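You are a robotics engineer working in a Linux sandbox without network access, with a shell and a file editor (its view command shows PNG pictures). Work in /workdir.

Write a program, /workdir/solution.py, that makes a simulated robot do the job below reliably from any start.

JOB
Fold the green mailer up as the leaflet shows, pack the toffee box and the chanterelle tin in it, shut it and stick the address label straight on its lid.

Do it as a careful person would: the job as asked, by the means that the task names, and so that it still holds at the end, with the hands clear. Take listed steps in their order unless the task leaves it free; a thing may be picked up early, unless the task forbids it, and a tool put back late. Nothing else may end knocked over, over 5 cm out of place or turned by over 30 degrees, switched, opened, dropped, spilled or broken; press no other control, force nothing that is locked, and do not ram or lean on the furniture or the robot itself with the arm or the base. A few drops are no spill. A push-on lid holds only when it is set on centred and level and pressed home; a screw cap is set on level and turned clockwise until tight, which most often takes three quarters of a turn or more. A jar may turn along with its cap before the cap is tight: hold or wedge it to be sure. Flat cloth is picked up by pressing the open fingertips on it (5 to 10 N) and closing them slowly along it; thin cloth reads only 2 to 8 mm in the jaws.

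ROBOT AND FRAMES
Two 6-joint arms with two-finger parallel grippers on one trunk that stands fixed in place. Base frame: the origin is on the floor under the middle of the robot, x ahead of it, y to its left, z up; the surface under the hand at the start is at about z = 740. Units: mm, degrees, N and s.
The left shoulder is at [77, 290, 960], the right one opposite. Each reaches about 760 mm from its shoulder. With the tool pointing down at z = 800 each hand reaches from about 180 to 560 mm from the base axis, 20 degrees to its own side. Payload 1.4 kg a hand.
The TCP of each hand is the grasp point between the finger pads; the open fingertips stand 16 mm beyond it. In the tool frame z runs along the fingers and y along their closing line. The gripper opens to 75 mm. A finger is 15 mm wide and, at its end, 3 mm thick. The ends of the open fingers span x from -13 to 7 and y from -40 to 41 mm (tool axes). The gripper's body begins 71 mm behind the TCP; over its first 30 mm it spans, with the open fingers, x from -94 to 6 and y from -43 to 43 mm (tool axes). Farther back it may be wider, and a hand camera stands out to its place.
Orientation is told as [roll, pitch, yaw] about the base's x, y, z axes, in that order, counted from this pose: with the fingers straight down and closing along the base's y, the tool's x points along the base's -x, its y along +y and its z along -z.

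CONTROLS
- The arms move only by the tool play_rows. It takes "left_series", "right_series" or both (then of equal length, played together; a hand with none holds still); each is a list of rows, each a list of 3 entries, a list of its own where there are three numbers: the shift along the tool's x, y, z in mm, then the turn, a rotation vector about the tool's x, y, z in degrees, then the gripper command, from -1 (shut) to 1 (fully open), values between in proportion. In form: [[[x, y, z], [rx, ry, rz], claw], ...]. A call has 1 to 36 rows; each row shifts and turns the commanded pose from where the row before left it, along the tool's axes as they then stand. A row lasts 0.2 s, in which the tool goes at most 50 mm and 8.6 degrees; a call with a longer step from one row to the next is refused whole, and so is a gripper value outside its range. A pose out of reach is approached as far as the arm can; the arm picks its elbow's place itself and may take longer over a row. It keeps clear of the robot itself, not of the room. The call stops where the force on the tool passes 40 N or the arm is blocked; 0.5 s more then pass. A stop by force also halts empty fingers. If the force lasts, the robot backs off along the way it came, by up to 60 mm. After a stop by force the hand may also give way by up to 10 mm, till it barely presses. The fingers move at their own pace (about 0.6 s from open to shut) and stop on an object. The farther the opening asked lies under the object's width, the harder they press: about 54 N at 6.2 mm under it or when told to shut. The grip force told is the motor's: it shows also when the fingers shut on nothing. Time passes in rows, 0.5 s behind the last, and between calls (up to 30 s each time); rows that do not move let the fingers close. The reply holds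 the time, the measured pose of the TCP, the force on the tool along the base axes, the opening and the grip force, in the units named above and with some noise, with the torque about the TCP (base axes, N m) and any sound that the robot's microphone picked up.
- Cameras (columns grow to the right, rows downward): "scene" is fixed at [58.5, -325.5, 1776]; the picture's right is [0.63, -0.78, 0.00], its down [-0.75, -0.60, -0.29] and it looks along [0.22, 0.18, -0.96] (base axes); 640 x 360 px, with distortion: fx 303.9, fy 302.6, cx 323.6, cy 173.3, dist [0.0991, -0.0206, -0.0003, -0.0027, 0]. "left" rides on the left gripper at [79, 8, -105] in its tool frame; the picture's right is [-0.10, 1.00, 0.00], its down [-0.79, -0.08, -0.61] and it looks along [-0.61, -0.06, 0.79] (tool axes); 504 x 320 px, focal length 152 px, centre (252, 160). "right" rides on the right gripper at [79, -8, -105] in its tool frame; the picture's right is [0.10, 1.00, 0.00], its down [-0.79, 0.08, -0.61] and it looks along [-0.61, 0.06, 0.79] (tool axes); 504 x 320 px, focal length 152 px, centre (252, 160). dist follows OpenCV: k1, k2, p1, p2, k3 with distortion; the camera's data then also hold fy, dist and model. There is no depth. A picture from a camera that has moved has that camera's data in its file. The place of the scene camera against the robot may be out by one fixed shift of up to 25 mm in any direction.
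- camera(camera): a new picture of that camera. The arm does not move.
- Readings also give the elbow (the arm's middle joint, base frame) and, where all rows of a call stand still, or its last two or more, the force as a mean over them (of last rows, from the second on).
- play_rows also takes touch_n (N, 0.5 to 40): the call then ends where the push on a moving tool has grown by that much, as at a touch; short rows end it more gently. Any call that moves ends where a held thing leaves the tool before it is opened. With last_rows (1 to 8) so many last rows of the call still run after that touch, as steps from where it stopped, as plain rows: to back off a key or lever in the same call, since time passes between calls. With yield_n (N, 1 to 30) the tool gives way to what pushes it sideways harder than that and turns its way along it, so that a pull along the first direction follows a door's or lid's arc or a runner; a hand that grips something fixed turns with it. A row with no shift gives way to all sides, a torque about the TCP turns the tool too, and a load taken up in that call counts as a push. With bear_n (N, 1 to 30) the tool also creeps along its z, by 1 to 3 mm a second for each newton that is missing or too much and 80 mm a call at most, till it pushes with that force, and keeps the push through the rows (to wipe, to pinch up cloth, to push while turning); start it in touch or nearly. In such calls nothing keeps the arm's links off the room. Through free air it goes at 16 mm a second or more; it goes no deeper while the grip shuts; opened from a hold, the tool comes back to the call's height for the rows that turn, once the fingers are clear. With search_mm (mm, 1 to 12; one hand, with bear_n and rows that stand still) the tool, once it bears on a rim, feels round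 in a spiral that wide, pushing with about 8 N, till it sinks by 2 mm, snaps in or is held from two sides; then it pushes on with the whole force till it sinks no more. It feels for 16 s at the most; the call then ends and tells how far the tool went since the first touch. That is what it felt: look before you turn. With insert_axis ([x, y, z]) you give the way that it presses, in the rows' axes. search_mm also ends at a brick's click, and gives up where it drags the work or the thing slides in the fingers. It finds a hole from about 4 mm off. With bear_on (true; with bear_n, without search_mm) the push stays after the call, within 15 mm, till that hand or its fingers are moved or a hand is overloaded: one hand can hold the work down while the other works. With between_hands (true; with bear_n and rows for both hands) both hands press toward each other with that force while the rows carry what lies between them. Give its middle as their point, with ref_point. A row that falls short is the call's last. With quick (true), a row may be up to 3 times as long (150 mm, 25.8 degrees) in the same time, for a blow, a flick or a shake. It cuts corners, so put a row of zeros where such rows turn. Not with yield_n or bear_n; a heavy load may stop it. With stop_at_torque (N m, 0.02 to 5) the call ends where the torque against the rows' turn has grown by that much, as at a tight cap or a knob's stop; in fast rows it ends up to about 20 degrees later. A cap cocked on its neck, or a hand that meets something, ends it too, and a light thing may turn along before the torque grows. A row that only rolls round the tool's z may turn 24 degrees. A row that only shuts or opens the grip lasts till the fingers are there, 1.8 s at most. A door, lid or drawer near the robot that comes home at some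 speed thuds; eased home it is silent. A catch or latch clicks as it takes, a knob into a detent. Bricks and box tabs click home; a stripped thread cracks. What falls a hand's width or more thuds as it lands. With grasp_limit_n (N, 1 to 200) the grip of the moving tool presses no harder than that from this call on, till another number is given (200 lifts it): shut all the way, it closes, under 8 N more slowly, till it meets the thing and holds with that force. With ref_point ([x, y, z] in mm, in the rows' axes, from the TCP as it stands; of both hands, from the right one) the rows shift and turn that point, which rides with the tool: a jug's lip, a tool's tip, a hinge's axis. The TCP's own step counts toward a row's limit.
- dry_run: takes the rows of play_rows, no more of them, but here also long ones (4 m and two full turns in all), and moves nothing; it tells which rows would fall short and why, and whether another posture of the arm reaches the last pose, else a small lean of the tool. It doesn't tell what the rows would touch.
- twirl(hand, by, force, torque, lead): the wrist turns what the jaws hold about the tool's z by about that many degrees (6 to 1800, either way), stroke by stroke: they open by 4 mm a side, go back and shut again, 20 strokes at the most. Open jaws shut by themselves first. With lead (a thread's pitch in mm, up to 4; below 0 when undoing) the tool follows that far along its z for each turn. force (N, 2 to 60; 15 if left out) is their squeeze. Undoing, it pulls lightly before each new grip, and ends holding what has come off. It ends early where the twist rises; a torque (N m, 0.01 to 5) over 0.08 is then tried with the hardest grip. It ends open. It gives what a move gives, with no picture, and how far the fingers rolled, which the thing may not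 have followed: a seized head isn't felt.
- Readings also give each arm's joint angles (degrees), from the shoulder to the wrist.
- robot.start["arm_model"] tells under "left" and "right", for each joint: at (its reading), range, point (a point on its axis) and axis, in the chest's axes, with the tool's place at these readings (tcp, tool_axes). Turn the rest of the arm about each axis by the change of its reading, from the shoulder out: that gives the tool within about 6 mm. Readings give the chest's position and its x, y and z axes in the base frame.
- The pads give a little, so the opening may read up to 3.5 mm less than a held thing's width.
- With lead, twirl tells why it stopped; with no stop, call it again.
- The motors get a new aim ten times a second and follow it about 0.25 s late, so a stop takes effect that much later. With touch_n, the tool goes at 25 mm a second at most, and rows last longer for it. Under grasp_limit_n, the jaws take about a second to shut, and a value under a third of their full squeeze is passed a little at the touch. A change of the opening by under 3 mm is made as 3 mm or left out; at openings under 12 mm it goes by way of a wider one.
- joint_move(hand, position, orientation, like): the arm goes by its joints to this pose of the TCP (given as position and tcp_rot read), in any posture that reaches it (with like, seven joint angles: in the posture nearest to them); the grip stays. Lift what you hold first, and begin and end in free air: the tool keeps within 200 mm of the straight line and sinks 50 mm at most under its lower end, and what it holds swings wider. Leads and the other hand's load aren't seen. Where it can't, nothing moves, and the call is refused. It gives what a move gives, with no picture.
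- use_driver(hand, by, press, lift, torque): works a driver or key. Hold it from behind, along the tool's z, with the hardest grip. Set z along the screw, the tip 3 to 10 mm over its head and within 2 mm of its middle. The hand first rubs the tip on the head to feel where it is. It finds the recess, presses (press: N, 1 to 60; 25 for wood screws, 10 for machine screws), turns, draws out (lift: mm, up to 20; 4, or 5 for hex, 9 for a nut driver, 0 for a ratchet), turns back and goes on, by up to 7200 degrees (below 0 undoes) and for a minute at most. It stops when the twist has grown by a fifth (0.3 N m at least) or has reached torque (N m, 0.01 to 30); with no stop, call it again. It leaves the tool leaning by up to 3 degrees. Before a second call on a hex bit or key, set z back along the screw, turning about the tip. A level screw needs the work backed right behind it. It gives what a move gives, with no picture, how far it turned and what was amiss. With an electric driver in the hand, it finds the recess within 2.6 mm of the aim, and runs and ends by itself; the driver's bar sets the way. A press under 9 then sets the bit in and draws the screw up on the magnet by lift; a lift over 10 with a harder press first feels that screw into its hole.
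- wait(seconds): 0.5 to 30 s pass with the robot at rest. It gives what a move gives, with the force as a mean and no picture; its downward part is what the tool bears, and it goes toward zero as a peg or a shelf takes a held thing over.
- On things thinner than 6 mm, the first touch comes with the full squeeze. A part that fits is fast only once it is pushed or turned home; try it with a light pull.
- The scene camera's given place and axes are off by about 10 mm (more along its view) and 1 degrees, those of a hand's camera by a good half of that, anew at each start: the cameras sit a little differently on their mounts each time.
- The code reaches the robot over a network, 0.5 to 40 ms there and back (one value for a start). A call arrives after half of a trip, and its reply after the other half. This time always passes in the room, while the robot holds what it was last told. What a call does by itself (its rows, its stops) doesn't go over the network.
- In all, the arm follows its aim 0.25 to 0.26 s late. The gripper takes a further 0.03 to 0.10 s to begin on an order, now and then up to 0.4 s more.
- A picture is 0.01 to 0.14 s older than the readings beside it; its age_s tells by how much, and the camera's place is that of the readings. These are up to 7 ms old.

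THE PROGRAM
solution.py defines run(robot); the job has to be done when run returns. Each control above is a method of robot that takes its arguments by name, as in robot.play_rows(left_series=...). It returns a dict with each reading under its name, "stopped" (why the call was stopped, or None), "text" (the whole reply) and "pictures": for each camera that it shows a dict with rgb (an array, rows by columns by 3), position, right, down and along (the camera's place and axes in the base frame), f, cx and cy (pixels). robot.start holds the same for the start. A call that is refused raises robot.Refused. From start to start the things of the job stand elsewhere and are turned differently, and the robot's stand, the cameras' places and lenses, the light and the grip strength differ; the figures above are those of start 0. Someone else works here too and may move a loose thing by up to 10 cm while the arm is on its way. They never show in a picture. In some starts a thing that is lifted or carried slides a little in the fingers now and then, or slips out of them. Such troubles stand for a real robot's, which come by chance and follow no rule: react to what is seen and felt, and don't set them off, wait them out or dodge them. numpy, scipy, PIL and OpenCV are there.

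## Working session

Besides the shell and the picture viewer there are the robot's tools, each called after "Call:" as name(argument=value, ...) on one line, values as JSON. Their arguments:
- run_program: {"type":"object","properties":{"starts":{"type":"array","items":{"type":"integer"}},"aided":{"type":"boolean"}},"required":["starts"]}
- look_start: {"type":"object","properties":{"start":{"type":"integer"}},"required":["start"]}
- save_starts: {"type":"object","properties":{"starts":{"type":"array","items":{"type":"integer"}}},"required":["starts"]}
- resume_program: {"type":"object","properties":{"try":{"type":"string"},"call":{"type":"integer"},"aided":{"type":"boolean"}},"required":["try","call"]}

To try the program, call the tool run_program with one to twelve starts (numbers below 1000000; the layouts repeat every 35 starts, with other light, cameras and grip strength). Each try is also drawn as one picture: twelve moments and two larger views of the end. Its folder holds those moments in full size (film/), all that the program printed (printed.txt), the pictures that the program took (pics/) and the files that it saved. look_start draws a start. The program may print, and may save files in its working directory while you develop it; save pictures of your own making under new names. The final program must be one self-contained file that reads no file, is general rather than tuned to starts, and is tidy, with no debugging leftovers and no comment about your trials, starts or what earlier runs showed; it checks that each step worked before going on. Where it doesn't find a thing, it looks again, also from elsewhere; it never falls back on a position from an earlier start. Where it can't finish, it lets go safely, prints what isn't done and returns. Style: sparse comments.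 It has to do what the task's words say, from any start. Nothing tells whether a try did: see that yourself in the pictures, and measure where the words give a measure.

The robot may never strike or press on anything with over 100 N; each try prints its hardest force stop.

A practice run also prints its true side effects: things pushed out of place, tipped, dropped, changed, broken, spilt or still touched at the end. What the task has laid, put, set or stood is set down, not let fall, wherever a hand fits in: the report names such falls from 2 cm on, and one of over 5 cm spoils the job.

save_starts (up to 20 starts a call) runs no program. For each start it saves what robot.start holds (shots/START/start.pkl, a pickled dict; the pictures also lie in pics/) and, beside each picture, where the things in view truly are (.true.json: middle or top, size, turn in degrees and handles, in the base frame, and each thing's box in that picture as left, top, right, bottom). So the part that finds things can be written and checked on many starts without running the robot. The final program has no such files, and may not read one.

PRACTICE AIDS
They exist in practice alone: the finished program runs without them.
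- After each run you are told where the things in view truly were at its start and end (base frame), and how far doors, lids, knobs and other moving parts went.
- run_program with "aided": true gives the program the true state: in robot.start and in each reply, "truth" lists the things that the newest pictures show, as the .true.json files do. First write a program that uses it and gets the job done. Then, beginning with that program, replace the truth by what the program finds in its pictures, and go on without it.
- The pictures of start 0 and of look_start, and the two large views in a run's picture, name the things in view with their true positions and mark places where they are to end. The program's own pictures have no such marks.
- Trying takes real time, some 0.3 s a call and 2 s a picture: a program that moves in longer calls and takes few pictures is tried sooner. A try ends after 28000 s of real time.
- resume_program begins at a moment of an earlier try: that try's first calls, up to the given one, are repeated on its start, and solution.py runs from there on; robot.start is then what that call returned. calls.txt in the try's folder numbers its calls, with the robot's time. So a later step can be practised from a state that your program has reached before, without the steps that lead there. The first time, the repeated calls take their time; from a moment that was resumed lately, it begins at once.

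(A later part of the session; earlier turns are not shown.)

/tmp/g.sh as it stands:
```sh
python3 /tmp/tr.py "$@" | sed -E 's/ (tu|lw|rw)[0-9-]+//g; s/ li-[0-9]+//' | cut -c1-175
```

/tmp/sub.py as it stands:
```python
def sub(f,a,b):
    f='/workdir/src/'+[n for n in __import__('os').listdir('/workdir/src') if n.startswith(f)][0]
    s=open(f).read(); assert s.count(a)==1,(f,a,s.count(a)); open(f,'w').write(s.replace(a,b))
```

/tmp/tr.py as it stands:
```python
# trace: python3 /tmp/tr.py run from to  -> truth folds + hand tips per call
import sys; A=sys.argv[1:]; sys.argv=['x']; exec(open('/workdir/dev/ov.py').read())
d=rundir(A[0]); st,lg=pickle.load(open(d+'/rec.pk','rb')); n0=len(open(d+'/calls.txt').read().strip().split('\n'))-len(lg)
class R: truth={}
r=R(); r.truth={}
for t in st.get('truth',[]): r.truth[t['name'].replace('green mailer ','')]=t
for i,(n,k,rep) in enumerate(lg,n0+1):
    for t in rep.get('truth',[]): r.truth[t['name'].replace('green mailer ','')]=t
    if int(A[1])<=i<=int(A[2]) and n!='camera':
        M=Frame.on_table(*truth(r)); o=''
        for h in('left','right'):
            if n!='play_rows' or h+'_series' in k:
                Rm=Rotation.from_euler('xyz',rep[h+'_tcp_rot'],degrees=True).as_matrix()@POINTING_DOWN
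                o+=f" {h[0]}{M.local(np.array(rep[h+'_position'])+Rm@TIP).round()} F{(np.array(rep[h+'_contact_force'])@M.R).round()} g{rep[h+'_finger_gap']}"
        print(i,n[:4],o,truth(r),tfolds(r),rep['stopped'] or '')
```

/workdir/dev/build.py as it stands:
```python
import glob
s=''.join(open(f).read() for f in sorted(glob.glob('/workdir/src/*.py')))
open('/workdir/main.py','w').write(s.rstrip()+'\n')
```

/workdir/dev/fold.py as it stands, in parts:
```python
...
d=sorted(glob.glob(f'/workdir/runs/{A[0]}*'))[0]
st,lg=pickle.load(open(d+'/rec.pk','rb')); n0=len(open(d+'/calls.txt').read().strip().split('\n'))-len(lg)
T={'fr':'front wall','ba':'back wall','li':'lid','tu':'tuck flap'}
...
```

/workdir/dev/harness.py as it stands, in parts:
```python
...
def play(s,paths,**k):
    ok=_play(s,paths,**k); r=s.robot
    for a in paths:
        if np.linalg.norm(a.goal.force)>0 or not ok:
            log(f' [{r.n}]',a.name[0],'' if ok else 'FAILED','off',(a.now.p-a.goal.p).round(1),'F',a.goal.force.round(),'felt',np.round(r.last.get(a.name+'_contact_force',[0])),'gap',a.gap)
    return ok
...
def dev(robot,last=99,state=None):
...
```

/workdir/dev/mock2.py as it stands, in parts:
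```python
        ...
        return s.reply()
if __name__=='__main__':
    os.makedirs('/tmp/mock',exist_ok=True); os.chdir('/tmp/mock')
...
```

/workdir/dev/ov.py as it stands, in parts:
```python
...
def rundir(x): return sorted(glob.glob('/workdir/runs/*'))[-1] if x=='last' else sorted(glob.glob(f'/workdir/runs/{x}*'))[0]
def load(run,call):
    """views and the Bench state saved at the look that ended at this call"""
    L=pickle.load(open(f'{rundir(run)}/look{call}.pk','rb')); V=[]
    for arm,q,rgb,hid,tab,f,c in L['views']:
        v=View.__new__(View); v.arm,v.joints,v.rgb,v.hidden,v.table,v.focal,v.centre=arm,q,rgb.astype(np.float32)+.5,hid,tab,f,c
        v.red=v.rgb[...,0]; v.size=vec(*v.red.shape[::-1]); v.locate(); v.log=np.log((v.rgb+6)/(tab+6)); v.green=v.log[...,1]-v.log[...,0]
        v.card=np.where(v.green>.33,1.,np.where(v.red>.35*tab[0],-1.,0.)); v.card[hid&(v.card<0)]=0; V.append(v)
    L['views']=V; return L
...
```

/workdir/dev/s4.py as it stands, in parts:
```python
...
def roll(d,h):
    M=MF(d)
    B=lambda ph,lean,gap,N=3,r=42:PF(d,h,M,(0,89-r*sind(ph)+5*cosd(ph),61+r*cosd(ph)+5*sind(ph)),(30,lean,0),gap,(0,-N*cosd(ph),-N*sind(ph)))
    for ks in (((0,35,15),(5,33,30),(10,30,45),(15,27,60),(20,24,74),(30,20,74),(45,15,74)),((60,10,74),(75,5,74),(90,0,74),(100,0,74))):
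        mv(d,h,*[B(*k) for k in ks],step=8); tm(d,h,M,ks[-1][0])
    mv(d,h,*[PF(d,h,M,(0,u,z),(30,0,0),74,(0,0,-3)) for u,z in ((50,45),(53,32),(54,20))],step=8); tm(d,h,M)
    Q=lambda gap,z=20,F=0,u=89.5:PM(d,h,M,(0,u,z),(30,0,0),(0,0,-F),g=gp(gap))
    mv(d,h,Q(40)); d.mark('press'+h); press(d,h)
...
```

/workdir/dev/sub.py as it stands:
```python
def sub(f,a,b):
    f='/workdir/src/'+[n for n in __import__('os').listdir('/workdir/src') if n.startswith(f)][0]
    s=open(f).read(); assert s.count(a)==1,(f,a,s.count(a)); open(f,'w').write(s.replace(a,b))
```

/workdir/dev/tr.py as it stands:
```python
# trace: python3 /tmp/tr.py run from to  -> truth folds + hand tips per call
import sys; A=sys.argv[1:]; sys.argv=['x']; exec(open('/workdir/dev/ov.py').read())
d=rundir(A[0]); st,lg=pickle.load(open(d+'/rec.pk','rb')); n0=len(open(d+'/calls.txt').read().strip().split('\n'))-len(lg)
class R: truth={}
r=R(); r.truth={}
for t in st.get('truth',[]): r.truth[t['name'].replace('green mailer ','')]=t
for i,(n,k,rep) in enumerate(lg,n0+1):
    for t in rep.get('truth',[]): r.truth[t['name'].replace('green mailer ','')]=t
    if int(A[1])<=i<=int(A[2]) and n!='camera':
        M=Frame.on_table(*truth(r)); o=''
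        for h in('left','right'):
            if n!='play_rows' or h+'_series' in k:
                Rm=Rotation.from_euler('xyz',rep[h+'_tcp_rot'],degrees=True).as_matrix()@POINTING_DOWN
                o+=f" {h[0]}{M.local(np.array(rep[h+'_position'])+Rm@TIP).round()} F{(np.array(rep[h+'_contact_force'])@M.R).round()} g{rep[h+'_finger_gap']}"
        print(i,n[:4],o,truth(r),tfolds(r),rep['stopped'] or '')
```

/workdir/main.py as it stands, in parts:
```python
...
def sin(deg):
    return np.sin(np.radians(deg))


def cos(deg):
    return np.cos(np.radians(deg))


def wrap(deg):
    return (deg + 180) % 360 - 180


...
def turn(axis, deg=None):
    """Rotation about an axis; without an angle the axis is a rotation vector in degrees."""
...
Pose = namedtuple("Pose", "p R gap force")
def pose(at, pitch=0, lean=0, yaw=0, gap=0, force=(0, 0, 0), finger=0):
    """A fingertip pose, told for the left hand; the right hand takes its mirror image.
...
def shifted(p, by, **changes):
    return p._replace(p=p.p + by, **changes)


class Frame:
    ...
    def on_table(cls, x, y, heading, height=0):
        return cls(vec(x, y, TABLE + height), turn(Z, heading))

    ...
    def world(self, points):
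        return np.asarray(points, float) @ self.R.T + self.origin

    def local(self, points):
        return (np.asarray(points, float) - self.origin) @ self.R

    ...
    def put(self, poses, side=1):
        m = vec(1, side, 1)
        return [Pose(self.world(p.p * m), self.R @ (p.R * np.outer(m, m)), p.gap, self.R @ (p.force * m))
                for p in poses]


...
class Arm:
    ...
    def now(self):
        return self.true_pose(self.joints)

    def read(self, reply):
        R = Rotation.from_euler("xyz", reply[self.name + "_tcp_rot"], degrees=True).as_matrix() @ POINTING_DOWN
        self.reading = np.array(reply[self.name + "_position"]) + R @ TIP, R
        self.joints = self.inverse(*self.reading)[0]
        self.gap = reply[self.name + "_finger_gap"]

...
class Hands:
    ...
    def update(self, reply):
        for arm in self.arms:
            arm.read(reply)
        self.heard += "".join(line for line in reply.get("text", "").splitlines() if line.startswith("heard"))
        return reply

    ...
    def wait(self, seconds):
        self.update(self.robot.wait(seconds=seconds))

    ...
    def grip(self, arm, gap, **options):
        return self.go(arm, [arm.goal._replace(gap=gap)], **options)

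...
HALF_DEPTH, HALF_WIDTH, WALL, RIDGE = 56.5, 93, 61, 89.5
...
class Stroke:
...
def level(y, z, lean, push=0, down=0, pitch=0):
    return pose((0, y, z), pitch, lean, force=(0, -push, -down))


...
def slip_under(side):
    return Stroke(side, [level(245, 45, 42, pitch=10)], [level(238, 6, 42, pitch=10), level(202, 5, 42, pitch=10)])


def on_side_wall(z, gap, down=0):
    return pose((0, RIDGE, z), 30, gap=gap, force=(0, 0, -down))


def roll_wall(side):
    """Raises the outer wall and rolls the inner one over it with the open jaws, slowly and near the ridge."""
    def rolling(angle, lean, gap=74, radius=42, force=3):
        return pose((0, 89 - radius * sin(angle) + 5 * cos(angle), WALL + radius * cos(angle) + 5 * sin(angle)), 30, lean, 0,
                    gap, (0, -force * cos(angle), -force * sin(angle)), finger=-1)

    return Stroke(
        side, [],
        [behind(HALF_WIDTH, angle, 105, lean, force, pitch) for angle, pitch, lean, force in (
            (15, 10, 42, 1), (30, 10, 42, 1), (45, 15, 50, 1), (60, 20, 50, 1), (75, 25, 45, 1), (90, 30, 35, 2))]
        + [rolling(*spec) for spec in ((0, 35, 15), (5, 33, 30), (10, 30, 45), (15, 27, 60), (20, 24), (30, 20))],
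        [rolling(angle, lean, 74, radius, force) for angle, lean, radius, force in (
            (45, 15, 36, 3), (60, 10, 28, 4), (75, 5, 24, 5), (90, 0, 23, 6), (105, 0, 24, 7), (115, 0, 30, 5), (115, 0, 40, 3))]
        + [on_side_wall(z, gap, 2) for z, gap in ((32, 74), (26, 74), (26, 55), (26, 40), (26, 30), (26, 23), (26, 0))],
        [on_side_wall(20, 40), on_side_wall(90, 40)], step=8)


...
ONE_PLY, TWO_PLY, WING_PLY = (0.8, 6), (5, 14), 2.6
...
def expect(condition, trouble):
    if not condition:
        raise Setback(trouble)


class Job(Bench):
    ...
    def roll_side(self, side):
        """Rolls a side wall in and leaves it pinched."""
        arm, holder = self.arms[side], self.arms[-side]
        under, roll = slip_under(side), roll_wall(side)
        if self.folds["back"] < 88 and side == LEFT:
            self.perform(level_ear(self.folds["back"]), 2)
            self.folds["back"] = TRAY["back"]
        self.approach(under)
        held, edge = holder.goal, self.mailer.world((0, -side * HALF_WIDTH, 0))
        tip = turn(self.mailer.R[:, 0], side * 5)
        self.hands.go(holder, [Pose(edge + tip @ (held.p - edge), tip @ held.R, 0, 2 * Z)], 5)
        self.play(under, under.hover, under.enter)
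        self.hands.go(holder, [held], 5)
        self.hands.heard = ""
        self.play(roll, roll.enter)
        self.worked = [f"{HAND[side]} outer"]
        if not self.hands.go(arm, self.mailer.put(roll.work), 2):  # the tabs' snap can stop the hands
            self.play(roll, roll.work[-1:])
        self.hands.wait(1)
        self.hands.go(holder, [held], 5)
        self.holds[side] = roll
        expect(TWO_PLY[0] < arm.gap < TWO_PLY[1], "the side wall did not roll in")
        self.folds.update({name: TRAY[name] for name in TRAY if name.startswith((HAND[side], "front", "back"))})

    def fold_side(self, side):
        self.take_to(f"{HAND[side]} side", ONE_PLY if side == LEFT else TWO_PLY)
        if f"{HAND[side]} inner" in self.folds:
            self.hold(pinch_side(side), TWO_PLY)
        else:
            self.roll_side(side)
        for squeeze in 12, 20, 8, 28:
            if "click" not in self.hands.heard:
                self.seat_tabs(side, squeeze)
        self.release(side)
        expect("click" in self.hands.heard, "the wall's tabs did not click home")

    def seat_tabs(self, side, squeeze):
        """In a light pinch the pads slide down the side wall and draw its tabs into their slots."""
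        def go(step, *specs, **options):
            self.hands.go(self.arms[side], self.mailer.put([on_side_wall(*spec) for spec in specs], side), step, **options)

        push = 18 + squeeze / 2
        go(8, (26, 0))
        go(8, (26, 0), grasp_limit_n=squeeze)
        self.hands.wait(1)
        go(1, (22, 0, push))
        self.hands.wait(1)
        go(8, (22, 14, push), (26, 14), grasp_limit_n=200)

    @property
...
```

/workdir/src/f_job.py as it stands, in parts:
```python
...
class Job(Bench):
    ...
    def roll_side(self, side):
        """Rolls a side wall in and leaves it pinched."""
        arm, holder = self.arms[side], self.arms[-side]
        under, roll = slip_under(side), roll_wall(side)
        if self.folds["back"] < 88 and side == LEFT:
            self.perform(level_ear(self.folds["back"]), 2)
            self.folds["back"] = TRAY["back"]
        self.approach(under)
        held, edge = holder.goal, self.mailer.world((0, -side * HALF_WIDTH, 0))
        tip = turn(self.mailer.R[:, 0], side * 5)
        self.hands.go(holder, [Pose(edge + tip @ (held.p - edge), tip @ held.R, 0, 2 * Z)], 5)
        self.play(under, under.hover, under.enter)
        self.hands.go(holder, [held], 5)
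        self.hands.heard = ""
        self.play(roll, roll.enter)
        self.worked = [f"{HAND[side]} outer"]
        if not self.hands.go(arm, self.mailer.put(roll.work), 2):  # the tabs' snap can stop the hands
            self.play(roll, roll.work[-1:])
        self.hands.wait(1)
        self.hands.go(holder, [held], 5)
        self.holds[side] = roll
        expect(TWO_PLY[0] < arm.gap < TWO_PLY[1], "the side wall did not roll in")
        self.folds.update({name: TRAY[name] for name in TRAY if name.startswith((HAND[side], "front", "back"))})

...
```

```bash
cd /workdir; cat > /tmp/e.py <<'E'
exec(open('/tmp/sub.py').read())
sub('c','''def on_side_wall(z, gap, down=0):
    return pose((0, RIDGE, z), 30, gap=gap, force=(0, 0, -down))
''','''def astride(z, gap, down=0, tilt=1):
    """Astride a side wall; fully tilted, the palm meets its ridge when the fingertips are 10 mm high."""
    return pose((28 * tilt, RIDGE, z), 30 + 18 * tilt, gap=gap, force=(0, 0, -down))
''')
sub('c','''(15, 27, 60), (20, 24), (30, 20))],
        [rolling(angle, lean, 74, radius, force) for angle, lean, radius, force in (
            (45, 15, 36, 3), (60, 10, 28, 4), (75, 5, 24, 5), (90, 0, 23, 6), (105, 0, 24, 7), (115, 0, 30, 5), (115, 0, 40, 3))]
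        + [on_side_wall(z, gap, 2) for z, gap in ((32, 74), (26, 74), (26, 55), (26, 40), (26, 30), (26, 23), (26, 0))],
        [on_side_wall(20, 40), on_side_wall(90, 40)], step=8)''','''(15, 27, 60), (20, 24), (30, 20))],
        [rolling(angle, lean, 74, radius, force) for angle, lean, radius, force in (
            (45, 15, 36, 3), (60, 10, 28, 4), (75, 5, 24, 5), (90, 0, 23, 6), (105, 0, 24, 7), (115, 0, 30, 5), (115, 0, 40, 3))]
        + [astride(z, gap, 2, tilt) for z, gap, tilt in ((32, 74, 0), (26, 74, 0), (24, 55, 0.3), (22, 40, 0.6), (20, 23, 1))],
        [astride(20, 40), astride(90, 40, tilt=0)], step=8)''')
sub('f','''        if not self.hands.go(arm, self.mailer.put(roll.work), 2):  # the tabs' snap can stop the hands
            self.play(roll, roll.work[-1:])
        self.hands.wait(1)
        self.hands.go(holder, [held], 5)
        self.holds[side] = roll
        expect(''','''        if not self.hands.go(arm, self.mailer.put(roll.work), 2):  # the tabs' snap can stop the hands
            self.play(roll, roll.work[-1:])
        self.holds[side] = roll
        for squeeze in 18, 200:
            if arm.gap > TWO_PLY[1]:
                self.hands.grip(arm, 0, grasp_limit_n=squeeze)
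                self.hands.wait(1)
        self.hands.go(holder, [held], 5)
        expect(''')
sub('f','''        for squeeze in 12, 20, 8, 28:
''','''        for squeeze in 10, 6, 16:
''')
sub('f','''        """In a light pinch the pads slide down the side wall and draw its tabs into their slots."""
        def go(step, *specs, **options):
            self.hands.go(self.arms[side], self.mailer.put([on_side_wall(*spec) for spec in specs], side), step, **options)

        push = 18 + squeeze / 2
        go(8, (26, 0))
        go(8, (26, 0), grasp_limit_n=squeeze)
        self.hands.wait(1)
        go(1, (22, 0, push))
        self.hands.wait(1)
        go(8, (22, 14, push), (26, 14), grasp_limit_n=200)
''','''        """A light pinch keeps the tabs over their slots while the palm presses them in."""
        def go(step, *specs, **options):
            self.hands.go(self.arms[side], self.mailer.put([astride(*spec) for spec in specs], side), step, **options)
            self.hands.wait(1)

        go(4, (18, 0), grasp_limit_n=squeeze)
        go(1.5, (10, 0, 16))
        go(4, (10, 14, 16), grasp_limit_n=200)
        go(1.5, (10, 14), (18, 14))
''')
E
python3 /tmp/e.py; python3 dev/build.py; cat > solution.py <<'E'
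exec(open('/workdir/dev/harness.py').read())
main.ATTEMPTS=1
def run(robot): dev(robot,7,(95,5,21))
E
```

```text
(no output)
```

Call:
resume_program(try="095_start21", call=179, aided=true)

```text
start 21: the program ran to its end; ended at 585 s after 77 calls; force stops 0; side effects: parcel left side is still touched; parcel left inner is still touched; picture: runs/096_start21/film.png
truly, at the start (base frame, mm): green mailer middle [396.0, 48.0, 741.0], turned 93.0 degrees; toffee box middle [487.0, 345.0, 749.0], turned 156.0 degrees; green mailer inside top [392.0, 48.0, 743.0], turned 93.0 degrees; chanterelle tin middle [318.0, 368.0, 749.0], turned 52.0 degrees; address label middle [234.0, -234.0, 815.0], turned -96.0 degrees; green mailer left back ear middle [316.0, -71.0, 741.0], turned to 0.0 degrees (shut 90.0, open 0.0); green mailer left lid wing middle [228.0, -66.0, 741.0], turned to 0.0 degrees (shut 90.0, open 0.0); green mailer back wall middle [308.0, 43.0, 741.0], turned to -0.0 degrees (shut 90.0, open 0.0); green mailer lid middle [223.0, 39.0, 741.0], turned to -0.0 degrees (shut 90.0, open 0.0); green mailer left outer wall middle [402.0, -76.0, 741.0], turned to -0.0 degrees (shut 90.0, open 0.0); green mailer left wall top middle [404.0, -110.0, 741.0], turned to 0.0 degrees (shut 90.0, open 0.0); label feeder middle [260.0, -237.0, 777.0], turned -96.0 degrees; green mailer tuck flap middle [142.0, 34.0, 741.0], turned to -0.0 degrees (shut 90.0, open 0.0); green mailer left inner wall middle [406.0, -143.0, 741.0], turned to 0.0 degrees (shut 90.0, open 0.0); green mailer right inner wall middle [385.0, 239.0, 741.0], turned to 0.0 degrees (shut 90.0, open 0.0); green mailer right wall top middle [387.0, 206.0, 741.0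], turned to 0.0 degrees (shut 90.0, open 0.0)
truly, at the end (base frame, mm): green mailer middle [417.0, 69.0, 741.0], turned -78.0 degrees; toffee box middle [412.0, 499.0, 749.0], turned 156.0 degrees; green mailer inside top [421.0, 69.0, 743.0], turned -78.0 degrees; chanterelle tin middle [276.0, 454.0, 749.0], turned 53.0 degrees; address label middle [234.0, -234.0, 815.0], turned -96.0 degrees; green mailer left wall top middle [398.0, 156.0, 803.0], turned to 86.8 degrees (shut 90.0, open 0.0); green mailer left inner wall middle [399.0, 153.0, 773.0], turned to 93.7 degrees (shut 90.0, open 0.0); green mailer left outer wall middle [397.0, 160.0, 772.0], turned to 90.4 degrees (shut 90.0, open 0.0); green mailer left front ear middle [367.0, 150.0, 771.0], turned to 90.0 degrees (shut 90.0, open 0.0); green mailer right wall top middle [436.0, -20.0, 802.0], turned to 90.8 degrees (shut 90.0, open 0.0); green mailer right front ear middle [404.0, -26.0, 771.0], turned to 89.5 degrees (shut 90.0, open 0.0); green mailer right inner wall middle [435.0, -16.0, 772.0], turned to 88.5 degrees (shut 90.0, open 0.0); green mailer right outer wall middle [436.0, -23.0, 772.0], turned to 89.5 degrees (shut 90.0, open 0.0); green mailer right back ear middle [467.0, -13.0, 771.0], turned to 89.5 degrees (shut 90.0, open 0.0); green mailer front wall middle [361.0, 57.0, 772.0], turned to 88.8 degrees (shut 90.0, open 0.0); green mailer right lid wing middle [528.0, -15.0, 846.0], turned to 0.2 degrees (shut 90.0, open 0.0)
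truly, parts that move: green mailer left back ear turns from 90 (shut) to 0 (open) degrees: 0 at the start, -64.5 to 125.3 on the way, 90 at the end; green mailer left lid wing turns from 90 (shut) to 0 (open) degrees: 0 at the start, 0 to 0.3 on the way, 0.2 at the end; green mailer back wall turns from 90 (shut) to 0 (open) degrees: -0 at the start, -0 to 156.7 on the way, 89.3 at the end; green mailer lid turns from 90 (shut) to 0 (open) degrees: -0 at the start, -68.6 to 10.6 on the way, -37.4 at the end; green mailer left outer wall turns from 90 (shut) to 0 (open) degrees: -0 at the start, -0 to 90.4 on the way, 90.4 at the end; green mailer left wall top turns from 90 (shut) to 0 (open) degrees: 0 at the start, 0 to 88.2 on the way, 86.8 at the end; green mailer tuck flap turns from 90 (shut) to 0 (open) degrees: -0 at the start, -0 to 29.4 on the way, 9.6 at the end; green mailer left inner wall turns from 90 (shut) to 0 (open) degrees: 0 at the start, 0 to 114.4 on the way, 93.7 at the end
7 ok 256
```

```bash
cd /workdir; sh /tmp/g.sh 096_start21 190 256; grep -n -i "click\|Setback" runs/096_start21/log.txt
```

```text
190 play  l[ -6. 107. 104.] F[4. 3. 1.] g73.9 [397. 111. -11.] fr90 ba87 lfe90 lbe90 lo90 lr16 li13 rfe79 rbe78 
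191 play  l[-7. 89. 65.] F[ 2. -1.  4.] g73.9 [397. 111. -11.] fr90 ba87 lfe90 lbe102 lo90 lr51 li67 rfe79 rbe78 
192 play  l[12. 81. 33.] F[-3. -2. -1.] g23.7 [397. 112. -11.] fr90 ba81 lfe90 lbe89 lo89 lr64 li103 rfe79 rbe78 
193 play  l[12. 84. 32.] F[-1. -1.  0.] g8.6 [397. 112. -11.] fr90 ba82 lfe90 lbe90 lo90 lr66 li114 rfe79 rbe78 
194 wait  l[12. 83. 32.] F[-1. -1. -0.] g8.6 r[-67. -39.  42.] F[ 1. -1. 10.] g2.2 [397. 113. -11.] fr90 ba82 lfe90 lbe90 lo90 lr66 li114 rfe79 rbe78 
195 play  r[-67. -39.  42.] F[-1. -2. 10.] g2.2 [397. 113. -11.] fr90 ba82 lfe90 lbe90 lo90 lr66 li114 rfe79 rbe78 
196 play  l[13. 84. 32.] F[-5. -1.  7.] g8.6 [397. 112. -11.] fr90 ba82 lfe90 lbe90 lo90 lr66 li114 rfe79 rbe78 
197 wait  l[13. 84. 32.] F[-4. -1.  6.] g8.6 r[-67. -38.  42.] F[ 1. -1. 10.] g2.2 [397. 112. -11.] fr90 ba82 lfe90 lbe90 lo90 lr66 li114 rfe79 rbe78 
198 play  l[10. 83. 27.] F[-15.  -1.  27.] g8.6 [398. 112. -11.] fr90 ba82 lfe90 lbe90 lo90 lr66 li114 rfe79 rbe78 
199 play  l[ 8. 83. 23.] F[-14.  -1.  30.] g8.6 [398. 112. -11.] fr90 ba82 lfe90 lbe90 lo90 lr67 li113 rfe79 rbe78 
200 wait  l[ 8. 83. 23.] F[-14.  -0.  29.] g8.6 r[-67. -37.  42.] F[ 0. -0. 10.] g2.2 [398. 112. -11.] fr90 ba82 lfe90 lbe90 lo90 lr68 li112 rfe79 rbe78 
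201 play  l[ 5. 83. 19.] F[-6. -1. 29.] g13.4 [398. 112. -11.] fr90 ba82 lfe90 lbe90 lo90 lr70 li108 rfe79 rbe78 
202 wait  l[ 5. 83. 19.] F[-5. -0. 28.] g13.6 r[-67. -37.  42.] F[-1. -0.  8.] g2.2 [398. 112. -11.] fr90 ba82 lfe90 lbe90 lo90 lr70 li108 rfe79 rbe78 
203 play  l[10. 83. 28.] F[-10.  -1.  15.] g13.8 [400. 112. -12.] fr90 ba83 lfe90 lbe90 lo90 lr70 li108 rfe79 rbe78 
204 play  l[15. 83. 36.] F[-1. -2. -3.] g13.8 [400. 112. -12.] fr90 ba83 lfe90 lbe90 lo90 lr68 li109 rfe79 rbe78 
205 wait  l[15. 83. 36.] F[-0. -1. -3.] g13.8 r[-68. -38.  42.] F[1. 0. 9.] g2.2 [400. 112. -12.] fr90 ba83 lfe90 lbe90 lo90 lr68 li109 rfe79 rbe78 
206 play  l[15. 84. 36.] F[ 1. -3.  0.] g8.8 [400. 112. -12.] fr90 ba83 lfe90 lbe90 lo90 lr68 li112 rfe79 rbe78 
207 wait  l[15. 84. 36.] F[ 1. -3.  1.] g8.8 r[-68. -38.  42.] F[-0.  1.  8.] g2.2 [400. 112. -12.] fr90 ba83 lfe90 lbe90 lo90 lr68 li112 rfe79 rbe78 
208 play  l[10. 83. 29.] F[-10.  -1.  26.] g8.6 [400. 112. -12.] fr90 ba83 lfe90 lbe90 lo90 lr69 li111 rfe79 rbe78 
209 play  l[ 8. 83. 24.] F[-13.  -2.  34.] g8.8 [400. 112. -12.] fr90 ba83 lfe90 lbe90 lo90 lr71 li109 rfe79 rbe78 
210 wait  l[ 8. 83. 24.] F[-13.  -2.  31.] g8.8 r[-67. -38.  42.] F[0. 2. 8.] g2.2 [400. 112. -12.] fr90 ba83 lfe90 lbe90 lo90 lr73 li107 rfe79 rbe78 
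211 play  l[ 6. 82. 22.] F[-3. -2. 27.] g13.8 [400. 113. -12.] fr90 ba83 lfe90 lbe90 lo90 lr70 li108 rfe79 rbe78 
212 wait  l[ 6. 82. 22.] F[-3. -2. 26.] g13.8 r[-68. -39.  42.] F[1. 1. 9.] g2.2 [400. 113. -12.] fr90 ba83 lfe90 lbe90 lo90 lr70 li108 rfe79 rbe78 
213 play  l[11. 84. 28.] F[-10.  -1.  16.] g13.8 [400. 112. -12.] fr90 ba83 lfe90 lbe90 lo90 lr70 li108 rfe79 rbe78 
214 play  l[17. 83. 37.] F[-1. -1. -3.] g13.9 [400. 113. -12.] fr90 ba83 lfe90 lbe90 lo90 lr67 li109 rfe79 rbe78 
215 wait  l[17. 83. 37.] F[ 0. -1. -3.] g13.9 r[-68. -39.  42.] F[0. 1. 7.] g2.2 [400. 113. -12.] fr90 ba83 lfe90 lbe90 lo90 lr67 li109 rfe79 rbe78 
216 play  l[16. 83. 37.] F[-1. -1. -0.] g8.8 [400. 113. -12.] fr90 ba83 lfe90 lbe90 lo90 lr68 li112 rfe79 rbe78 
217 wait  l[16. 83. 36.] F[-1. -1. -0.] g8.6 r[-68. -39.  42.] F[0. 1. 9.] g2.2 [400. 113. -12.] fr90 ba83 lfe90 lbe90 lo90 lr68 li112 rfe79 rbe78 
218 play  l[14. 83. 31.] F[-12.   0.  25.] g8.6 [400. 113. -11.] fr89 ba83 lfe90 lbe90 lo90 lr69 li111 rfe79 rbe78 
219 play  l[11. 82. 26.] F[-12.  -1.  30.] g8.6 [401. 113. -11.] fr89 ba83 lfe90 lbe90 lo90 lr70 li110 rfe79 rbe78 
220 wait  l[10. 83. 26.] F[-11.  -1.  30.] g8.6 r[-68. -38.  42.] F[1. 2. 6.] g2.2 [401. 113. -12.] fr89 ba83 lfe90 lbe90 lo90 lr70 li110 rfe79 rbe78 
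221 play  l[ 6. 82. 22.] F[-3. -2. 25.] g13.4 [401. 113. -12.] fr89 ba83 lfe90 lbe90 lo90 lr79 li100 rfe79 rbe78 
222 wait  l[ 6. 82. 22.] F[-2. -2. 23.] g13.4 r[-68. -38.  42.] F[0. 0. 7.] g2.2 [401. 113. -12.] fr89 ba84 lfe90 lbe90 lo90 lr85 li96 rfe79 rbe78 
223 play  l[12. 83. 26.] F[-4. -1.  7.] g13.4 [401. 113. -11.] fr90 ba88 lfe90 lbe90 lo90 lr88 li92 rfe79 rbe78 
224 play  l[20. 84. 39.] F[ 4.  0. -5.] g13.6 [400. 113. -11.] fr90 ba88 lfe90 lbe90 lo90 lr87 li92 rfe79 rbe78 
225 wait  l[20. 85. 39.] F[ 1.  0. -2.] g13.6 r[-68. -37.  42.] F[1. 1. 7.] g2.2 [400. 113. -11.] fr90 ba88 lfe90 lbe90 lo90 lr87 li92 rfe79 rbe78 
226 play  l[ -5.  87. 106.] F[ 1. -1. -2.] g39.7 [400. 113. -11.] fr90 ba88 lfe90 lbe90 lo90 lr87 li92 rfe79 rbe78 
227 play  r[-70. -83. 120.] F[ 1.  3. -1.] g36.3 [400. 113. -11.] fr90 ba88 lfe90 lbe90 lo90 lr87 li92 rfe79 rbe78 
228 play  l[-15.  86. 106.] F[ 2. -0. -0.] g44.6 [400. 113. -11.] fr90 ba88 lfe90 lbe90 lo90 lr87 li92 rfe79 rbe78 
231 play  l[-1. 80. 46.] F[-4.  3.  7.] g9.0 [400. 112. -11.] fr90 ba88 lfe90 lbe90 lo90 lr88 li93 rfe79 rbe78 
232 play  r[ -12. -320.  177.] F[4. 2. 0.] g75.0 [400. 112. -11.] fr90 ba88 lfe90 lbe90 lo90 lr88 li93 rfe79 rbe78 
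233 play  l[-7. 77. 44.] F[-1.  0.  8.] g9.0 [410.  68.  10.] fr90 ba88 lfe90 lbe90 lo90 lr87 li93 rfe79 rbe78 
234 play  r[  -6. -246.   50.] F[ 4. -1. -2.] g0.0 [410.  68.  10.] fr90 ba88 lfe90 lbe90 lo90 lr87 li93 rfe79 rbe78 
236 play  l[-5. 81. 47.] F[ 1. -2.  0.] g8.8 [411.  69.  10.] fr90 ba88 lfe90 lbe90 lo90 lr86 li94 rfe79 rbe78 
237 play  r[  -3. -213.    8.] F[ 1. -3.  0.] g0.0 [412.  72.  10.] fr90 ba88 lfe90 lbe90 lo90 lr86 li94 rfe79 rbe78 
238 play  l[-9. 76. 44.] F[-1.  6.  7.] g9.1 [411.  73.  10.] fr90 ba88 lfe90 lbe90 lo90 lr88 li92 rfe79 rbe78 ro4 rr2 ri2 
239 play  r[   1. -101.  104.] F[-1. -1.  2.] g73.9 [410.  72.  10.] fr90 ba88 lfe90 lbe90 lo90 lr88 li92 rfe90 rbe90 ro90 rr22 ri6 
240 play  r[ -3. -92.  64.] F[-0.  0. 10.] g73.9 [410.  72.  10.] fr88 ba88 lfe90 lbe90 lo90 lr88 li92 rfe89 rbe108 ro88 rr64 ri57 
241 play  r[  9. -73.  31.] F[-1.  0.  1.] g22.9 [416.  69.  12.] fr88 ba89 lfe90 lbe90 lo90 lr87 li94 rfe89 rbe89 ro89 rr83 ri81 stopped in row 30 (right hand): the held thin
242 play  l[-9. 76. 44.] F[ 3.  1. 12.] g9.0 r[  9. -76.  30.] F[-4. -0.  2.] g22.7 [416.  69.  12.] fr88 ba89 lfe90 lbe90 lo90 lr87 li94 rfe89 rbe89 ro89 rr84 ri82 
243 play  r[ 10. -76.  30.] F[-1.  2.  2.] g17.0 [416.  68.  12.] fr88 ba89 lfe90 lbe90 lo90 lr87 li94 rfe90 rbe90 ro90 rr75 ri95 
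244 wait  l[-9. 77. 44.] F[ 1.  0. 12.] g8.8 r[ 10. -78.  30.] F[-7. -2.  6.] g11.8 [416.  68.  12.] fr88 ba89 lfe90 lbe90 lo90 lr87 li94 rfe90 rbe90 ro90 rr69 ri107 
245 play  l[-9. 77. 44.] F[ 1. -0. 12.] g8.8 [416.  68.  12.] fr88 ba89 lfe90 lbe90 lo90 lr87 li94 rfe90 rbe90 ro90 rr70 ri110 
246 play  r[ 10. -81.  30.] F[-6. -1.  7.] g8.8 [416.  69.  12.] fr88 ba89 lfe90 lbe90 lo90 lr87 li94 rfe90 rbe90 ro90 rr70 ri110 
247 wait  l[-9. 76. 44.] F[ 1.  0. 11.] g9.0 r[ 10. -81.  30.] F[-5. -1.  5.] g8.8 [416.  69.  12.] fr88 ba89 lfe90 lbe90 lo90 lr87 li94 rfe90 rbe90 ro90 rr70 ri110 
248 play  r[  8. -81.  24.] F[-8.  1. 25.] g8.8 [416.  69.  12.] fr88 ba89 lfe90 lbe90 lo90 lr87 li94 rfe90 rbe90 ro90 rr73 ri108 
249 play  r[  5. -82.  20.] F[-9.  0. 26.] g8.8 [417.  69.  12.] fr88 ba89 lfe90 lbe90 lo90 lr87 li94 rfe90 rbe90 ro90 rr74 ri106 
250 wait  l[-9. 76. 44.] F[ 1. -0. 10.] g9.0 r[  5. -82.  20.] F[-9.  2. 26.] g8.8 [417.  69.  12.] fr88 ba89 lfe90 lbe90 lo90 lr87 li94 rfe90 rbe90 ro90 rr74 ri106 
251 play  r[  3. -82.  16.] F[-4.  2. 23.] g13.6 [417.  69.  12.] fr88 ba89 lfe90 lbe90 lo90 lr87 li94 rfe90 rbe90 ro90 rr92 ri88 
252 wait  l[-9. 76. 44.] F[ 0.  0. 10.] g9.0 r[  3. -82.  16.] F[-3.  1. 22.] g13.6 [417.  69.  12.] fr88 ba89 lfe90 lbe90 lo90 lr87 li94 rfe90 rbe90 ro90 rr92 ri88 
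253 play  r[  9. -82.  22.] F[-6.  1.  8.] g13.8 [417.  69.  12.] fr89 ba89 lfe90 lbe90 lo90 lr87 li94 rfe90 rbe90 ro90 rr91 ri88 
254 play  r[ 12. -81.  29.] F[-1.  1. -2.] g13.8 [417.  69.  12.] fr89 ba89 lfe90 lbe90 lo90 lr87 li94 rfe90 rbe90 ro90 rr91 ri88 
255 wait  l[-9. 76. 44.] F[ 0.  1. 10.] g9.0 r[ 12. -81.  29.] F[ 0. -0. -2.] g13.8 [417.  69.  12.] fr89 ba89 lfe90 lbe90 lo90 lr87 li94 rfe90 rbe90 ro90 rr91 ri88 
256 play  r[-13. -82. 100.] F[-4. -3.  0.] g39.8 [417.  69.  12.] fr89 ba89 lfe90 lbe90 lo90 lr87 li94 rfe90 rbe90 ro90 rr91 ri88 
17:  > 222 ['heard: click, click']
32:  > 251 ['heard: click, click']
```

```bash
cd /workdir; cat > /tmp/wr.py <<'E'
import sys; A=sys.argv[1:]; sys.argv=['x']; exec(open('/workdir/dev/ov.py').read())
d=rundir(A[0]); st,lg=pickle.load(open(d+'/rec.pk','rb')); n0=len(open(d+'/calls.txt').read().strip().split('\n'))-len(lg)
sys.modules['__main__'].__dict__.update(vars(main))
job=pickle.load(open(sorted(glob.glob(d+'/step*.pk'))[0],'rb'))[0]
h=A[3]; a=job.arms[1 if h=='left' else -1]; tr={}
for i,(n,k,rep) in enumerate(lg,n0+1):
    for t in rep.get('truth',[]): tr[t['name'].replace('green mailer ','')]=t
    if int(A[1])<=i<=int(A[2]) and n=='wait':
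        a.read(rep); P=a.now; t=tr['inside']; 
        c=np.array(t.get('centre',t.get('top'))); M=Frame.on_table(c[0],c[1],wrap(tr['green mailer']['yaw']+90))
        F=np.array(rep[h+'_contact_force']); T=np.array(rep[h+'_torque'])*1000
        Ft,Tt=F@P.R,T@P.R
        r0=np.cross(Ft,Tt)/(Ft@Ft); hit=r0+Ft*(-71-r0[2])/Ft[2]
        z=M.R.T@P.R[:,2]
        print(i,'tip',M.local(P.p).round(1),'pitch',np.degrees(np.arctan2(z[0],-z[2])).round(1),'lean',np.degrees(np.arcsin(z[1])).round(1),'palm',M.local(P.p+P.R@(vec(6,0,-71)-TIP)).round(1),'F',(F@M.R).round(),'T',(T@M.R).round(),'hit',hit.round(),tr[h+' wall top']['now'],tr[h+' inner wall']['now'])
E
python3 /tmp/wr.py 096_start21 190 226 left; python3 /tmp/wr.py 096_start21 240 256 right
```

```text
Traceback (most recent call last):
  File "/tmp/wr.py", line 15, in <module>
    print(i,'tip',M.local(P.p).round(1),'pitch',np.degrees(np.arctan2(z[0],-z[2])).round(1),'lean',np.degrees(np.arcsin(z[1])).round(1),'palm',M.local(P.p+P.R@(vec(6,0,-71)-TIP)).round(1),'F',(F@M.R).round(),'T',(T@M.R).round(),'hit',hit.round(),tr[h+' wall top']['now'],tr[h+' inner wall']['now'])
    ~~~~~^^^^^^^^^^^^^^^^^^^^^^^^^^^^^^^^^^^^^^^^^^^^^^^^^^^^^^^^^^^^^^^^^^^^^^^^^^^^^^^^^^^^^^^^^^^^^^^^^^^^^^^^^^^^^^^^^^^^^^^^^^^^^^^^^^^^^^^^^^^^^^^^^^^^^^^^^^^^^^^^^^^^^^^^^^^^^^^^^^^^^^^^^^^^^^^^^^^^^^^^^^^^^^^^^^^^^^^^^^^^^^^^^^^^^^^^^^^^^^^^^^^^^^^^^^^^^^^^^^^^^^^^^^^^^^^^^^^^^^^^^^^^^^^^^
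  File "<string>", line 40, in mprint
AttributeError: 'NoneType' object has no attribute 'n'
Traceback (most recent call last):
  File "/tmp/wr.py", line 15, in <module>
    print(i,'tip',M.local(P.p).round(1),'pitch',np.degrees(np.arctan2(z[0],-z[2])).round(1),'lean',np.degrees(np.arcsin(z[1])).round(1),'palm',M.local(P.p+P.R@(vec(6,0,-71)-TIP)).round(1),'F',(F@M.R).round(),'T',(T@M.R).round(),'hit',hit.round(),tr[h+' wall top']['now'],tr[h+' inner wall']['now'])
    ~~~~~^^^^^^^^^^^^^^^^^^^^^^^^^^^^^^^^^^^^^^^^^^^^^^^^^^^^^^^^^^^^^^^^^^^^^^^^^^^^^^^^^^^^^^^^^^^^^^^^^^^^^^^^^^^^^^^^^^^^^^^^^^^^^^^^^^^^^^^^^^^^^^^^^^^^^^^^^^^^^^^^^^^^^^^^^^^^^^^^^^^^^^^^^^^^^^^^^^^^^^^^^^^^^^^^^^^^^^^^^^^^^^^^^^^^^^^^^^^^^^^^^^^^^^^^^^^^^^^^^^^^^^^^^^^^^^^^^^^^^^^^^^^^^^^^^
  File "<string>", line 40, in mprint
AttributeError: 'NoneType' object has no attribute 'n'
```

```bash
cd /workdir; sed -i "s/^sys.modules\['__main__'\].__dict__.update(vars(main))/sys.modules['__main__'].__dict__.update(vars(main)); import builtins; print=builtins.print/" /tmp/wr.py; python3 /tmp/wr.py 096_start21 190 226 left; python3 /tmp/wr.py 096_start21 240 256 right; ls runs/096_start21/film | head -20
```

```text
194 tip [-12.5  87.1  15.2] pitch 45.1 lean 0.1 palm [-77.3  86.8  73.4] F [-1. -1. -0.] T [171.  64. -40.] hit [   1. -147.  -71.] 65.5 114.4
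197 tip [-11.3  87.1  15.1] pitch 45.6 lean 0.1 palm [-76.6  86.9  72.7] F [-4. -1.  6.] T [129. 280. -80.] hit [ 20.   5. -71.] 65.5 114.3
200 tip [-16.8  87.5   5.6] pitch 44.7 lean 0.1 palm [-81.2  87.3  64.3] F [-14.  -0.  29.] T [ 146. -175.  -60.] hit [-30.   3. -71.] 67.5 112.5
202 tip [-19.4  87.6   2.6] pitch 43.7 lean 0.2 palm [-82.7  87.3  62.4] F [-5. -0. 28.] T [   1. 1355.  -60.] hit [ 11.  -1. -71.] 70.2 107.7
205 tip [-9.1 87.1 18.1] pitch 46.9 lean 0.8 palm [-75.7  85.8  74.2] F [-0. -1. -3.] T [-21. -45. -30.] hit [-77.  38. -71.] 67.5 109.3
207 tip [-9.3 87.5 17.9] pitch 47.0 lean 0.6 palm [-76.   86.5  74. ] F [ 1. -3.  1.] T [175.  88. -40.] hit [ 54. 235. -71.] 68.0 112.0
210 tip [-16.   86.3   7.2] pitch 45.5 lean 0.9 palm [-81.2  84.9  65. ] F [-13.  -2.  31.] T [129.  68. -80.] hit [-29.  -1. -71.] 72.8 107.4
212 tip [-18.9  86.1   4.9] pitch 44.8 lean 0.8 palm [-83.4  84.8  63.5] F [-3. -2. 26.] T [  23. 1334.   40.] hit [  8.  -3. -71.] 70.3 107.7
215 tip [-7.4 86.5 18.9] pitch 46.9 lean 0.6 palm [-74.   85.5  75.1] F [ 0. -1. -3.] T [ 44. -62. -20.] hit [-49.  26. -71.] 67.3 108.7
217 tip [-7.6 87.1 18.6] pitch 47.1 lean 0.8 palm [-74.4  85.7  74.6] F [-1. -1. -0.] T [ 149. -122.  -80.] hit [-76. -67. -71.] 68.2 111.8
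220 tip [-14.7  86.4   8.9] pitch 46.0 lean 0.9 palm [-80.4  85.   66.2] F [-11.  -1.  30.] T [160. 208. -80.] hit [-28.   2. -71.] 69.6 110.4
222 tip [-18.4  86.3   4.9] pitch 44.7 lean 0.7 palm [-82.8  85.2  63.6] F [-2. -2. 23.] T [ 121. 1161.  110.] hit [  6.   1. -71.] 84.7 95.7
225 tip [-3.3 87.6 20.8] pitch 47.6 lean 0.5 palm [-70.6  86.7  76.2] F [ 1.  0. -2.] T [-47. -19. -50.] hit [ -4.  30. -71.] 87.1 92.2
244 tip [ -9.9 -84.9  16.2] pitch 46.5 lean -1.1 palm [-76.  -83.1  72.9] F [-7. -2.  6.] T [307. -45.  90.] hit [ -4.  13. -71.] 68.6 107.4
247 tip [ -9.4 -86.4  16.4] pitch 46.8 lean -1.4 palm [-75.9 -84.3  72.6] F [-5. -1.  5.] T [ -3.  82. 230.] hit [ 10.   9. -71.] 70.2 109.9
250 tip [-14.8 -88.6   7.1] pitch 46.1 lean -1.3 palm [-80.5 -86.6  64.2] F [-9.  2. 26.] T [-87. -22. 120.] hit [-38.   1. -71.] 74.0 106.2
252 tip [-17.2 -88.1   3. ] pitch 44.7 lean -1.3 palm [-81.5 -86.2  61.7] F [-3.  1. 22.] T [-266. 1058. -130.] hit [  5. -11. -71.] 91.7 88.3
255 tip [ -7.3 -87.   15.6] pitch 47.4 lean -1.3 palm [-74.4 -84.9  71.1] F [ 0. -0. -2.] T [16. 27. 30.] hit [-63.  -2. -71.] 90.8 88.5
00_0s.png
01_44s.png
02_70s.png
03_94s.png
04_120s.png
05_156s.png
06_190s.png
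07_238s.png
08_297s.png
09_372s.png
10_473s.png
11_585s.png
```

```bash
cd /workdir; cat > /tmp/e.py <<'E'
exec(open('/tmp/sub.py').read())
sub('c','''def astride(z, gap, down=0, tilt=1):
    """Astride a side wall; fully tilted, the palm meets its ridge when the fingertips are 10 mm high."""
    return pose((28 * tilt, RIDGE, z), 30 + 18 * tilt, gap=gap, force=(0, 0, -down))
''','''def astride(z, gap, down=0, pitch=50):
    """Astride a side wall; at full pitch the palm meets its ridge when the fingertips are 12 mm high."""
    return pose((32, RIDGE, z), pitch, gap=gap, force=(0, 0, -down))
''')
sub('c','''        return pose((0, 89 - radius * sin(angle) + 5 * cos(angle), WALL + radius * cos(angle) + 5 * sin(angle)), 30, lean, 0,
                    gap, (0, -force * cos(angle), -force * sin(angle)), finger=-1)
''','''        at = min(angle / 2, 32), 89 - radius * sin(angle) + 5 * cos(angle), WALL + radius * cos(angle) + 5 * sin(angle)
        return pose(at, 30, lean, 0, gap, (0, -force * cos(angle), -force * sin(angle)), finger=-1)
''')
sub('c','''        + [astride(z, gap, 2, tilt) for z, gap, tilt in ((32, 74, 0), (26, 74, 0), (24, 55, 0.3), (22, 40, 0.6), (20, 23, 1))],
        [astride(20, 40), astride(90, 40, tilt=0)], step=8)''','''        + [astride(z, gap, 2, pitch) for z, gap, pitch in ((32, 74, 33), (26, 74, 38), (24, 55, 44), (22, 40, 50), (20, 23, 50))],
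        [astride(20, 40), shifted(astride(90, 40, pitch=35), -25 * X)], step=8)''')
sub('c','''level(202, 5, 42, pitch=10)''','''level(199, 5, 42, pitch=10)''')
sub('f','''        go(4, (18, 0), grasp_limit_n=squeeze)
        go(1.5, (10, 0, 16))
        go(4, (10, 14, 16), grasp_limit_n=200)
        go(1.5, (10, 14), (18, 14))
''','''        go(4, (20, 0), grasp_limit_n=squeeze)
        go(1.5, (12, 0, 16))
        go(4, (12, 14, 16), grasp_limit_n=200)
        go(3, (12, 14), (20, 14))
''')
sub('f','''        held, edge = holder.goal, self.mailer.world((0, -side * HALF_WIDTH, 0))
        tip = turn(self.mailer.R[:, 0], side * 5)
        self.hands.go(holder, [Pose(edge + tip @ (held.p - edge), tip @ held.R, 0, 2 * Z)], 5)
        self.play(under, under.hover, under.enter)
        self.hands.go(holder, [held], 5)
''','''        held, grip, edge = holder.goal, self.mailer.origin - holder.now.p, self.mailer.world((0, -side * HALF_WIDTH, 0))

        def hold(p):
            self.hands.go(holder, [p], 5)
            self.mailer = Frame.on_table(*(holder.now.p + grip)[:2], self.mailer.heading)

        tip = turn(self.mailer.R[:, 0], side * 5)
        hold(Pose(edge + tip @ (held.p - edge), tip @ held.R, 0, 2 * Z))
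        self.play(under, under.hover, under.enter)
        hold(held)
''')
sub('f','''        self.hands.go(holder, [held], 5)
        expect(TWO''','''        hold(held)
        expect(TWO''')
E
python3 /tmp/e.py; python3 dev/build.py; sed -n '/def roll_side/,/def lid_angle/p' src/f_job.py
```

```text
    def roll_side(self, side):
        """Rolls a side wall in and leaves it pinched."""
        arm, holder = self.arms[side], self.arms[-side]
        under, roll = slip_under(side), roll_wall(side)
        if self.folds["back"] < 88 and side == LEFT:
            self.perform(level_ear(self.folds["back"]), 2)
            self.folds["back"] = TRAY["back"]
        self.approach(under)
        held, grip, edge = holder.goal, self.mailer.origin - holder.now.p, self.mailer.world((0, -side * HALF_WIDTH, 0))

        def hold(p):
            self.hands.go(holder, [p], 5)
            self.mailer = Frame.on_table(*(holder.now.p + grip)[:2], self.mailer.heading)

        tip = turn(self.mailer.R[:, 0], side * 5)
        hold(Pose(edge + tip @ (held.p - edge), tip @ held.R, 0, 2 * Z))
        self.play(under, under.hover, under.enter)
        hold(held)
        self.hands.heard = ""
        self.play(roll, roll.enter)
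        self.worked = [f"{HAND[side]} outer"]
        if not self.hands.go(arm, self.mailer.put(roll.work), 2):  # the tabs' snap can stop the hands
            self.play(roll, roll.work[-1:])
        self.holds[side] = roll
        for squeeze in 18, 200:
            if arm.gap > TWO_PLY[1]:
                self.hands.grip(arm, 0, grasp_limit_n=squeeze)
                self.hands.wait(1)
        hold(held)
        expect(TWO_PLY[0] < arm.gap < TWO_PLY[1], "the side wall did not roll in")
        self.folds.update({name: TRAY[name] for name in TRAY if name.startswith((HAND[side], "front", "back"))})

    def fold_side(self, side):
        self.take_to(f"{HAND[side]} side", ONE_PLY if side == LEFT else TWO_PLY)
        if f"{HAND[side]} inner" in self.folds:
            self.hold(pinch_side(side), TWO_PLY)
        else:
            self.roll_side(side)
        for squeeze in 10, 6, 16:
            if "click" not in self.hands.heard:
                self.seat_tabs(side, squeeze)
        self.release(side)
        expect("click" in self.hands.heard, "the wall's tabs did not click home")

    def seat_tabs(self, side, squeeze):
        """A light pinch keeps the tabs over their slots while the palm presses them in."""
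        def go(step, *specs, **options):
            self.hands.go(self.arms[side], self.mailer.put([astride(*spec) for spec in specs], side), step, **options)
            self.hands.wait(1)

        go(4, (20, 0), grasp_limit_n=squeeze)
        go(1.5, (12, 0, 16))
        go(4, (12, 14, 16), grasp_limit_n=200)
        go(3, (12, 14), (20, 14))

    @property
    def lid_angle(self):
```

Call:
resume_program(try="095_start21", call=179, aided=true)

```text
start 21: the program ran to its end; ended at 562 s after 74 calls; force stops 0; side effects: parcel left side is still touched; parcel left inner is still touched; picture: runs/097_start21/film.png
truly, at the start (base frame, mm): green mailer middle [396.0, 48.0, 741.0], turned 93.0 degrees; toffee box middle [487.0, 345.0, 749.0], turned 156.0 degrees; green mailer inside top [392.0, 48.0, 743.0], turned 93.0 degrees; chanterelle tin middle [318.0, 368.0, 749.0], turned 52.0 degrees; address label middle [234.0, -234.0, 815.0], turned -96.0 degrees; green mailer left back ear middle [316.0, -71.0, 741.0], turned to 0.0 degrees (shut 90.0, open 0.0); green mailer left lid wing middle [228.0, -66.0, 741.0], turned to 0.0 degrees (shut 90.0, open 0.0); green mailer back wall middle [308.0, 43.0, 741.0], turned to -0.0 degrees (shut 90.0, open 0.0); green mailer lid middle [223.0, 39.0, 741.0], turned to -0.0 degrees (shut 90.0, open 0.0); green mailer left outer wall middle [402.0, -76.0, 741.0], turned to -0.0 degrees (shut 90.0, open 0.0); green mailer left wall top middle [404.0, -110.0, 741.0], turned to 0.0 degrees (shut 90.0, open 0.0); label feeder middle [260.0, -237.0, 777.0], turned -96.0 degrees; green mailer tuck flap middle [142.0, 34.0, 741.0], turned to -0.0 degrees (shut 90.0, open 0.0); green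 mailer left inner wall middle [406.0, -143.0, 741.0], turned to 0.0 degrees (shut 90.0, open 0.0); green mailer right inner wall middle [385.0, 239.0, 741.0], turned to 0.0 degrees (shut 90.0, open 0.0); green mailer right wall top middle [387.0, 206.0, 741.0], turned to 0.0 degrees (shut 90.0, open 0.0)
truly, at the end (base frame, mm): green mailer middle [411.0, 68.0, 741.0], turned -79.0 degrees; toffee box middle [412.0, 499.0, 749.0], turned 156.0 degrees; green mailer inside top [415.0, 69.0, 743.0], turned -79.0 degrees; chanterelle tin middle [276.0, 454.0, 749.0], turned 53.0 degrees; address label middle [234.0, -234.0, 815.0], turned -96.0 degrees; green mailer left wall top middle [394.0, 156.0, 803.0], turned to 81.8 degrees (shut 90.0, open 0.0); green mailer left inner wall middle [394.0, 153.0, 773.0], turned to 98.6 degrees (shut 90.0, open 0.0); green mailer left outer wall middle [393.0, 159.0, 772.0], turned to 90.4 degrees (shut 90.0, open 0.0); green mailer left front ear middle [362.0, 150.0, 771.0], turned to 90.0 degrees (shut 90.0, open 0.0); green mailer right wall top middle [428.0, -21.0, 803.0], turned to 87.7 degrees (shut 90.0, open 0.0); green mailer right inner wall middle [427.0, -17.0, 773.0], turned to 91.6 degrees (shut 90.0, open 0.0); green mailer right outer wall middle [428.0, -24.0, 772.0], turned to 89.5 degrees (shut 90.0, open 0.0); green mailer right front ear middle [396.0, -27.0, 771.0], turned to 89.5 degrees (shut 90.0, open 0.0); green mailer right back ear middle [459.0, -14.0, 771.0], turned to 89.5 degrees (shut 90.0, open 0.0); green mailer right lid wing middle [522.0, -17.0, 846.0], turned to 0.2 degrees (shut 90.0, open 0.0); green mailer front wall middle [355.0, 57.0, 772.0], turned to 88.9 degrees (shut 90.0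, open 0.0)
truly, parts that move: green mailer left back ear turns from 90 (shut) to 0 (open) degrees: 0 at the start, 0 to 90.3 on the way, 90 at the end; green mailer left lid wing turns from 90 (shut) to 0 (open) degrees: 0 at the start, 0 to 0.3 on the way, 0.2 at the end; green mailer back wall turns from 90 (shut) to 0 (open) degrees: -0 at the start, -0 to 92.4 on the way, 88 at the end; green mailer lid turns from 90 (shut) to 0 (open) degrees: -0 at the start, -37.5 to -0 on the way, -37.5 at the end; green mailer left outer wall turns from 90 (shut) to 0 (open) degrees: -0 at the start, -0 to 90.4 on the way, 90.4 at the end; green mailer left wall top turns from 90 (shut) to 0 (open) degrees: 0 at the start, 0 to 83.9 on the way, 81.8 at the end; green mailer tuck flap turns from 90 (shut) to 0 (open) degrees: -0 at the start, -0 to -0 on the way, -0 at the end; green mailer left inner wall turns from 90 (shut) to 0 (open) degrees: 0 at the start, 0 to 115.9 on the way, 98.6 at the end
7 ok 253
```

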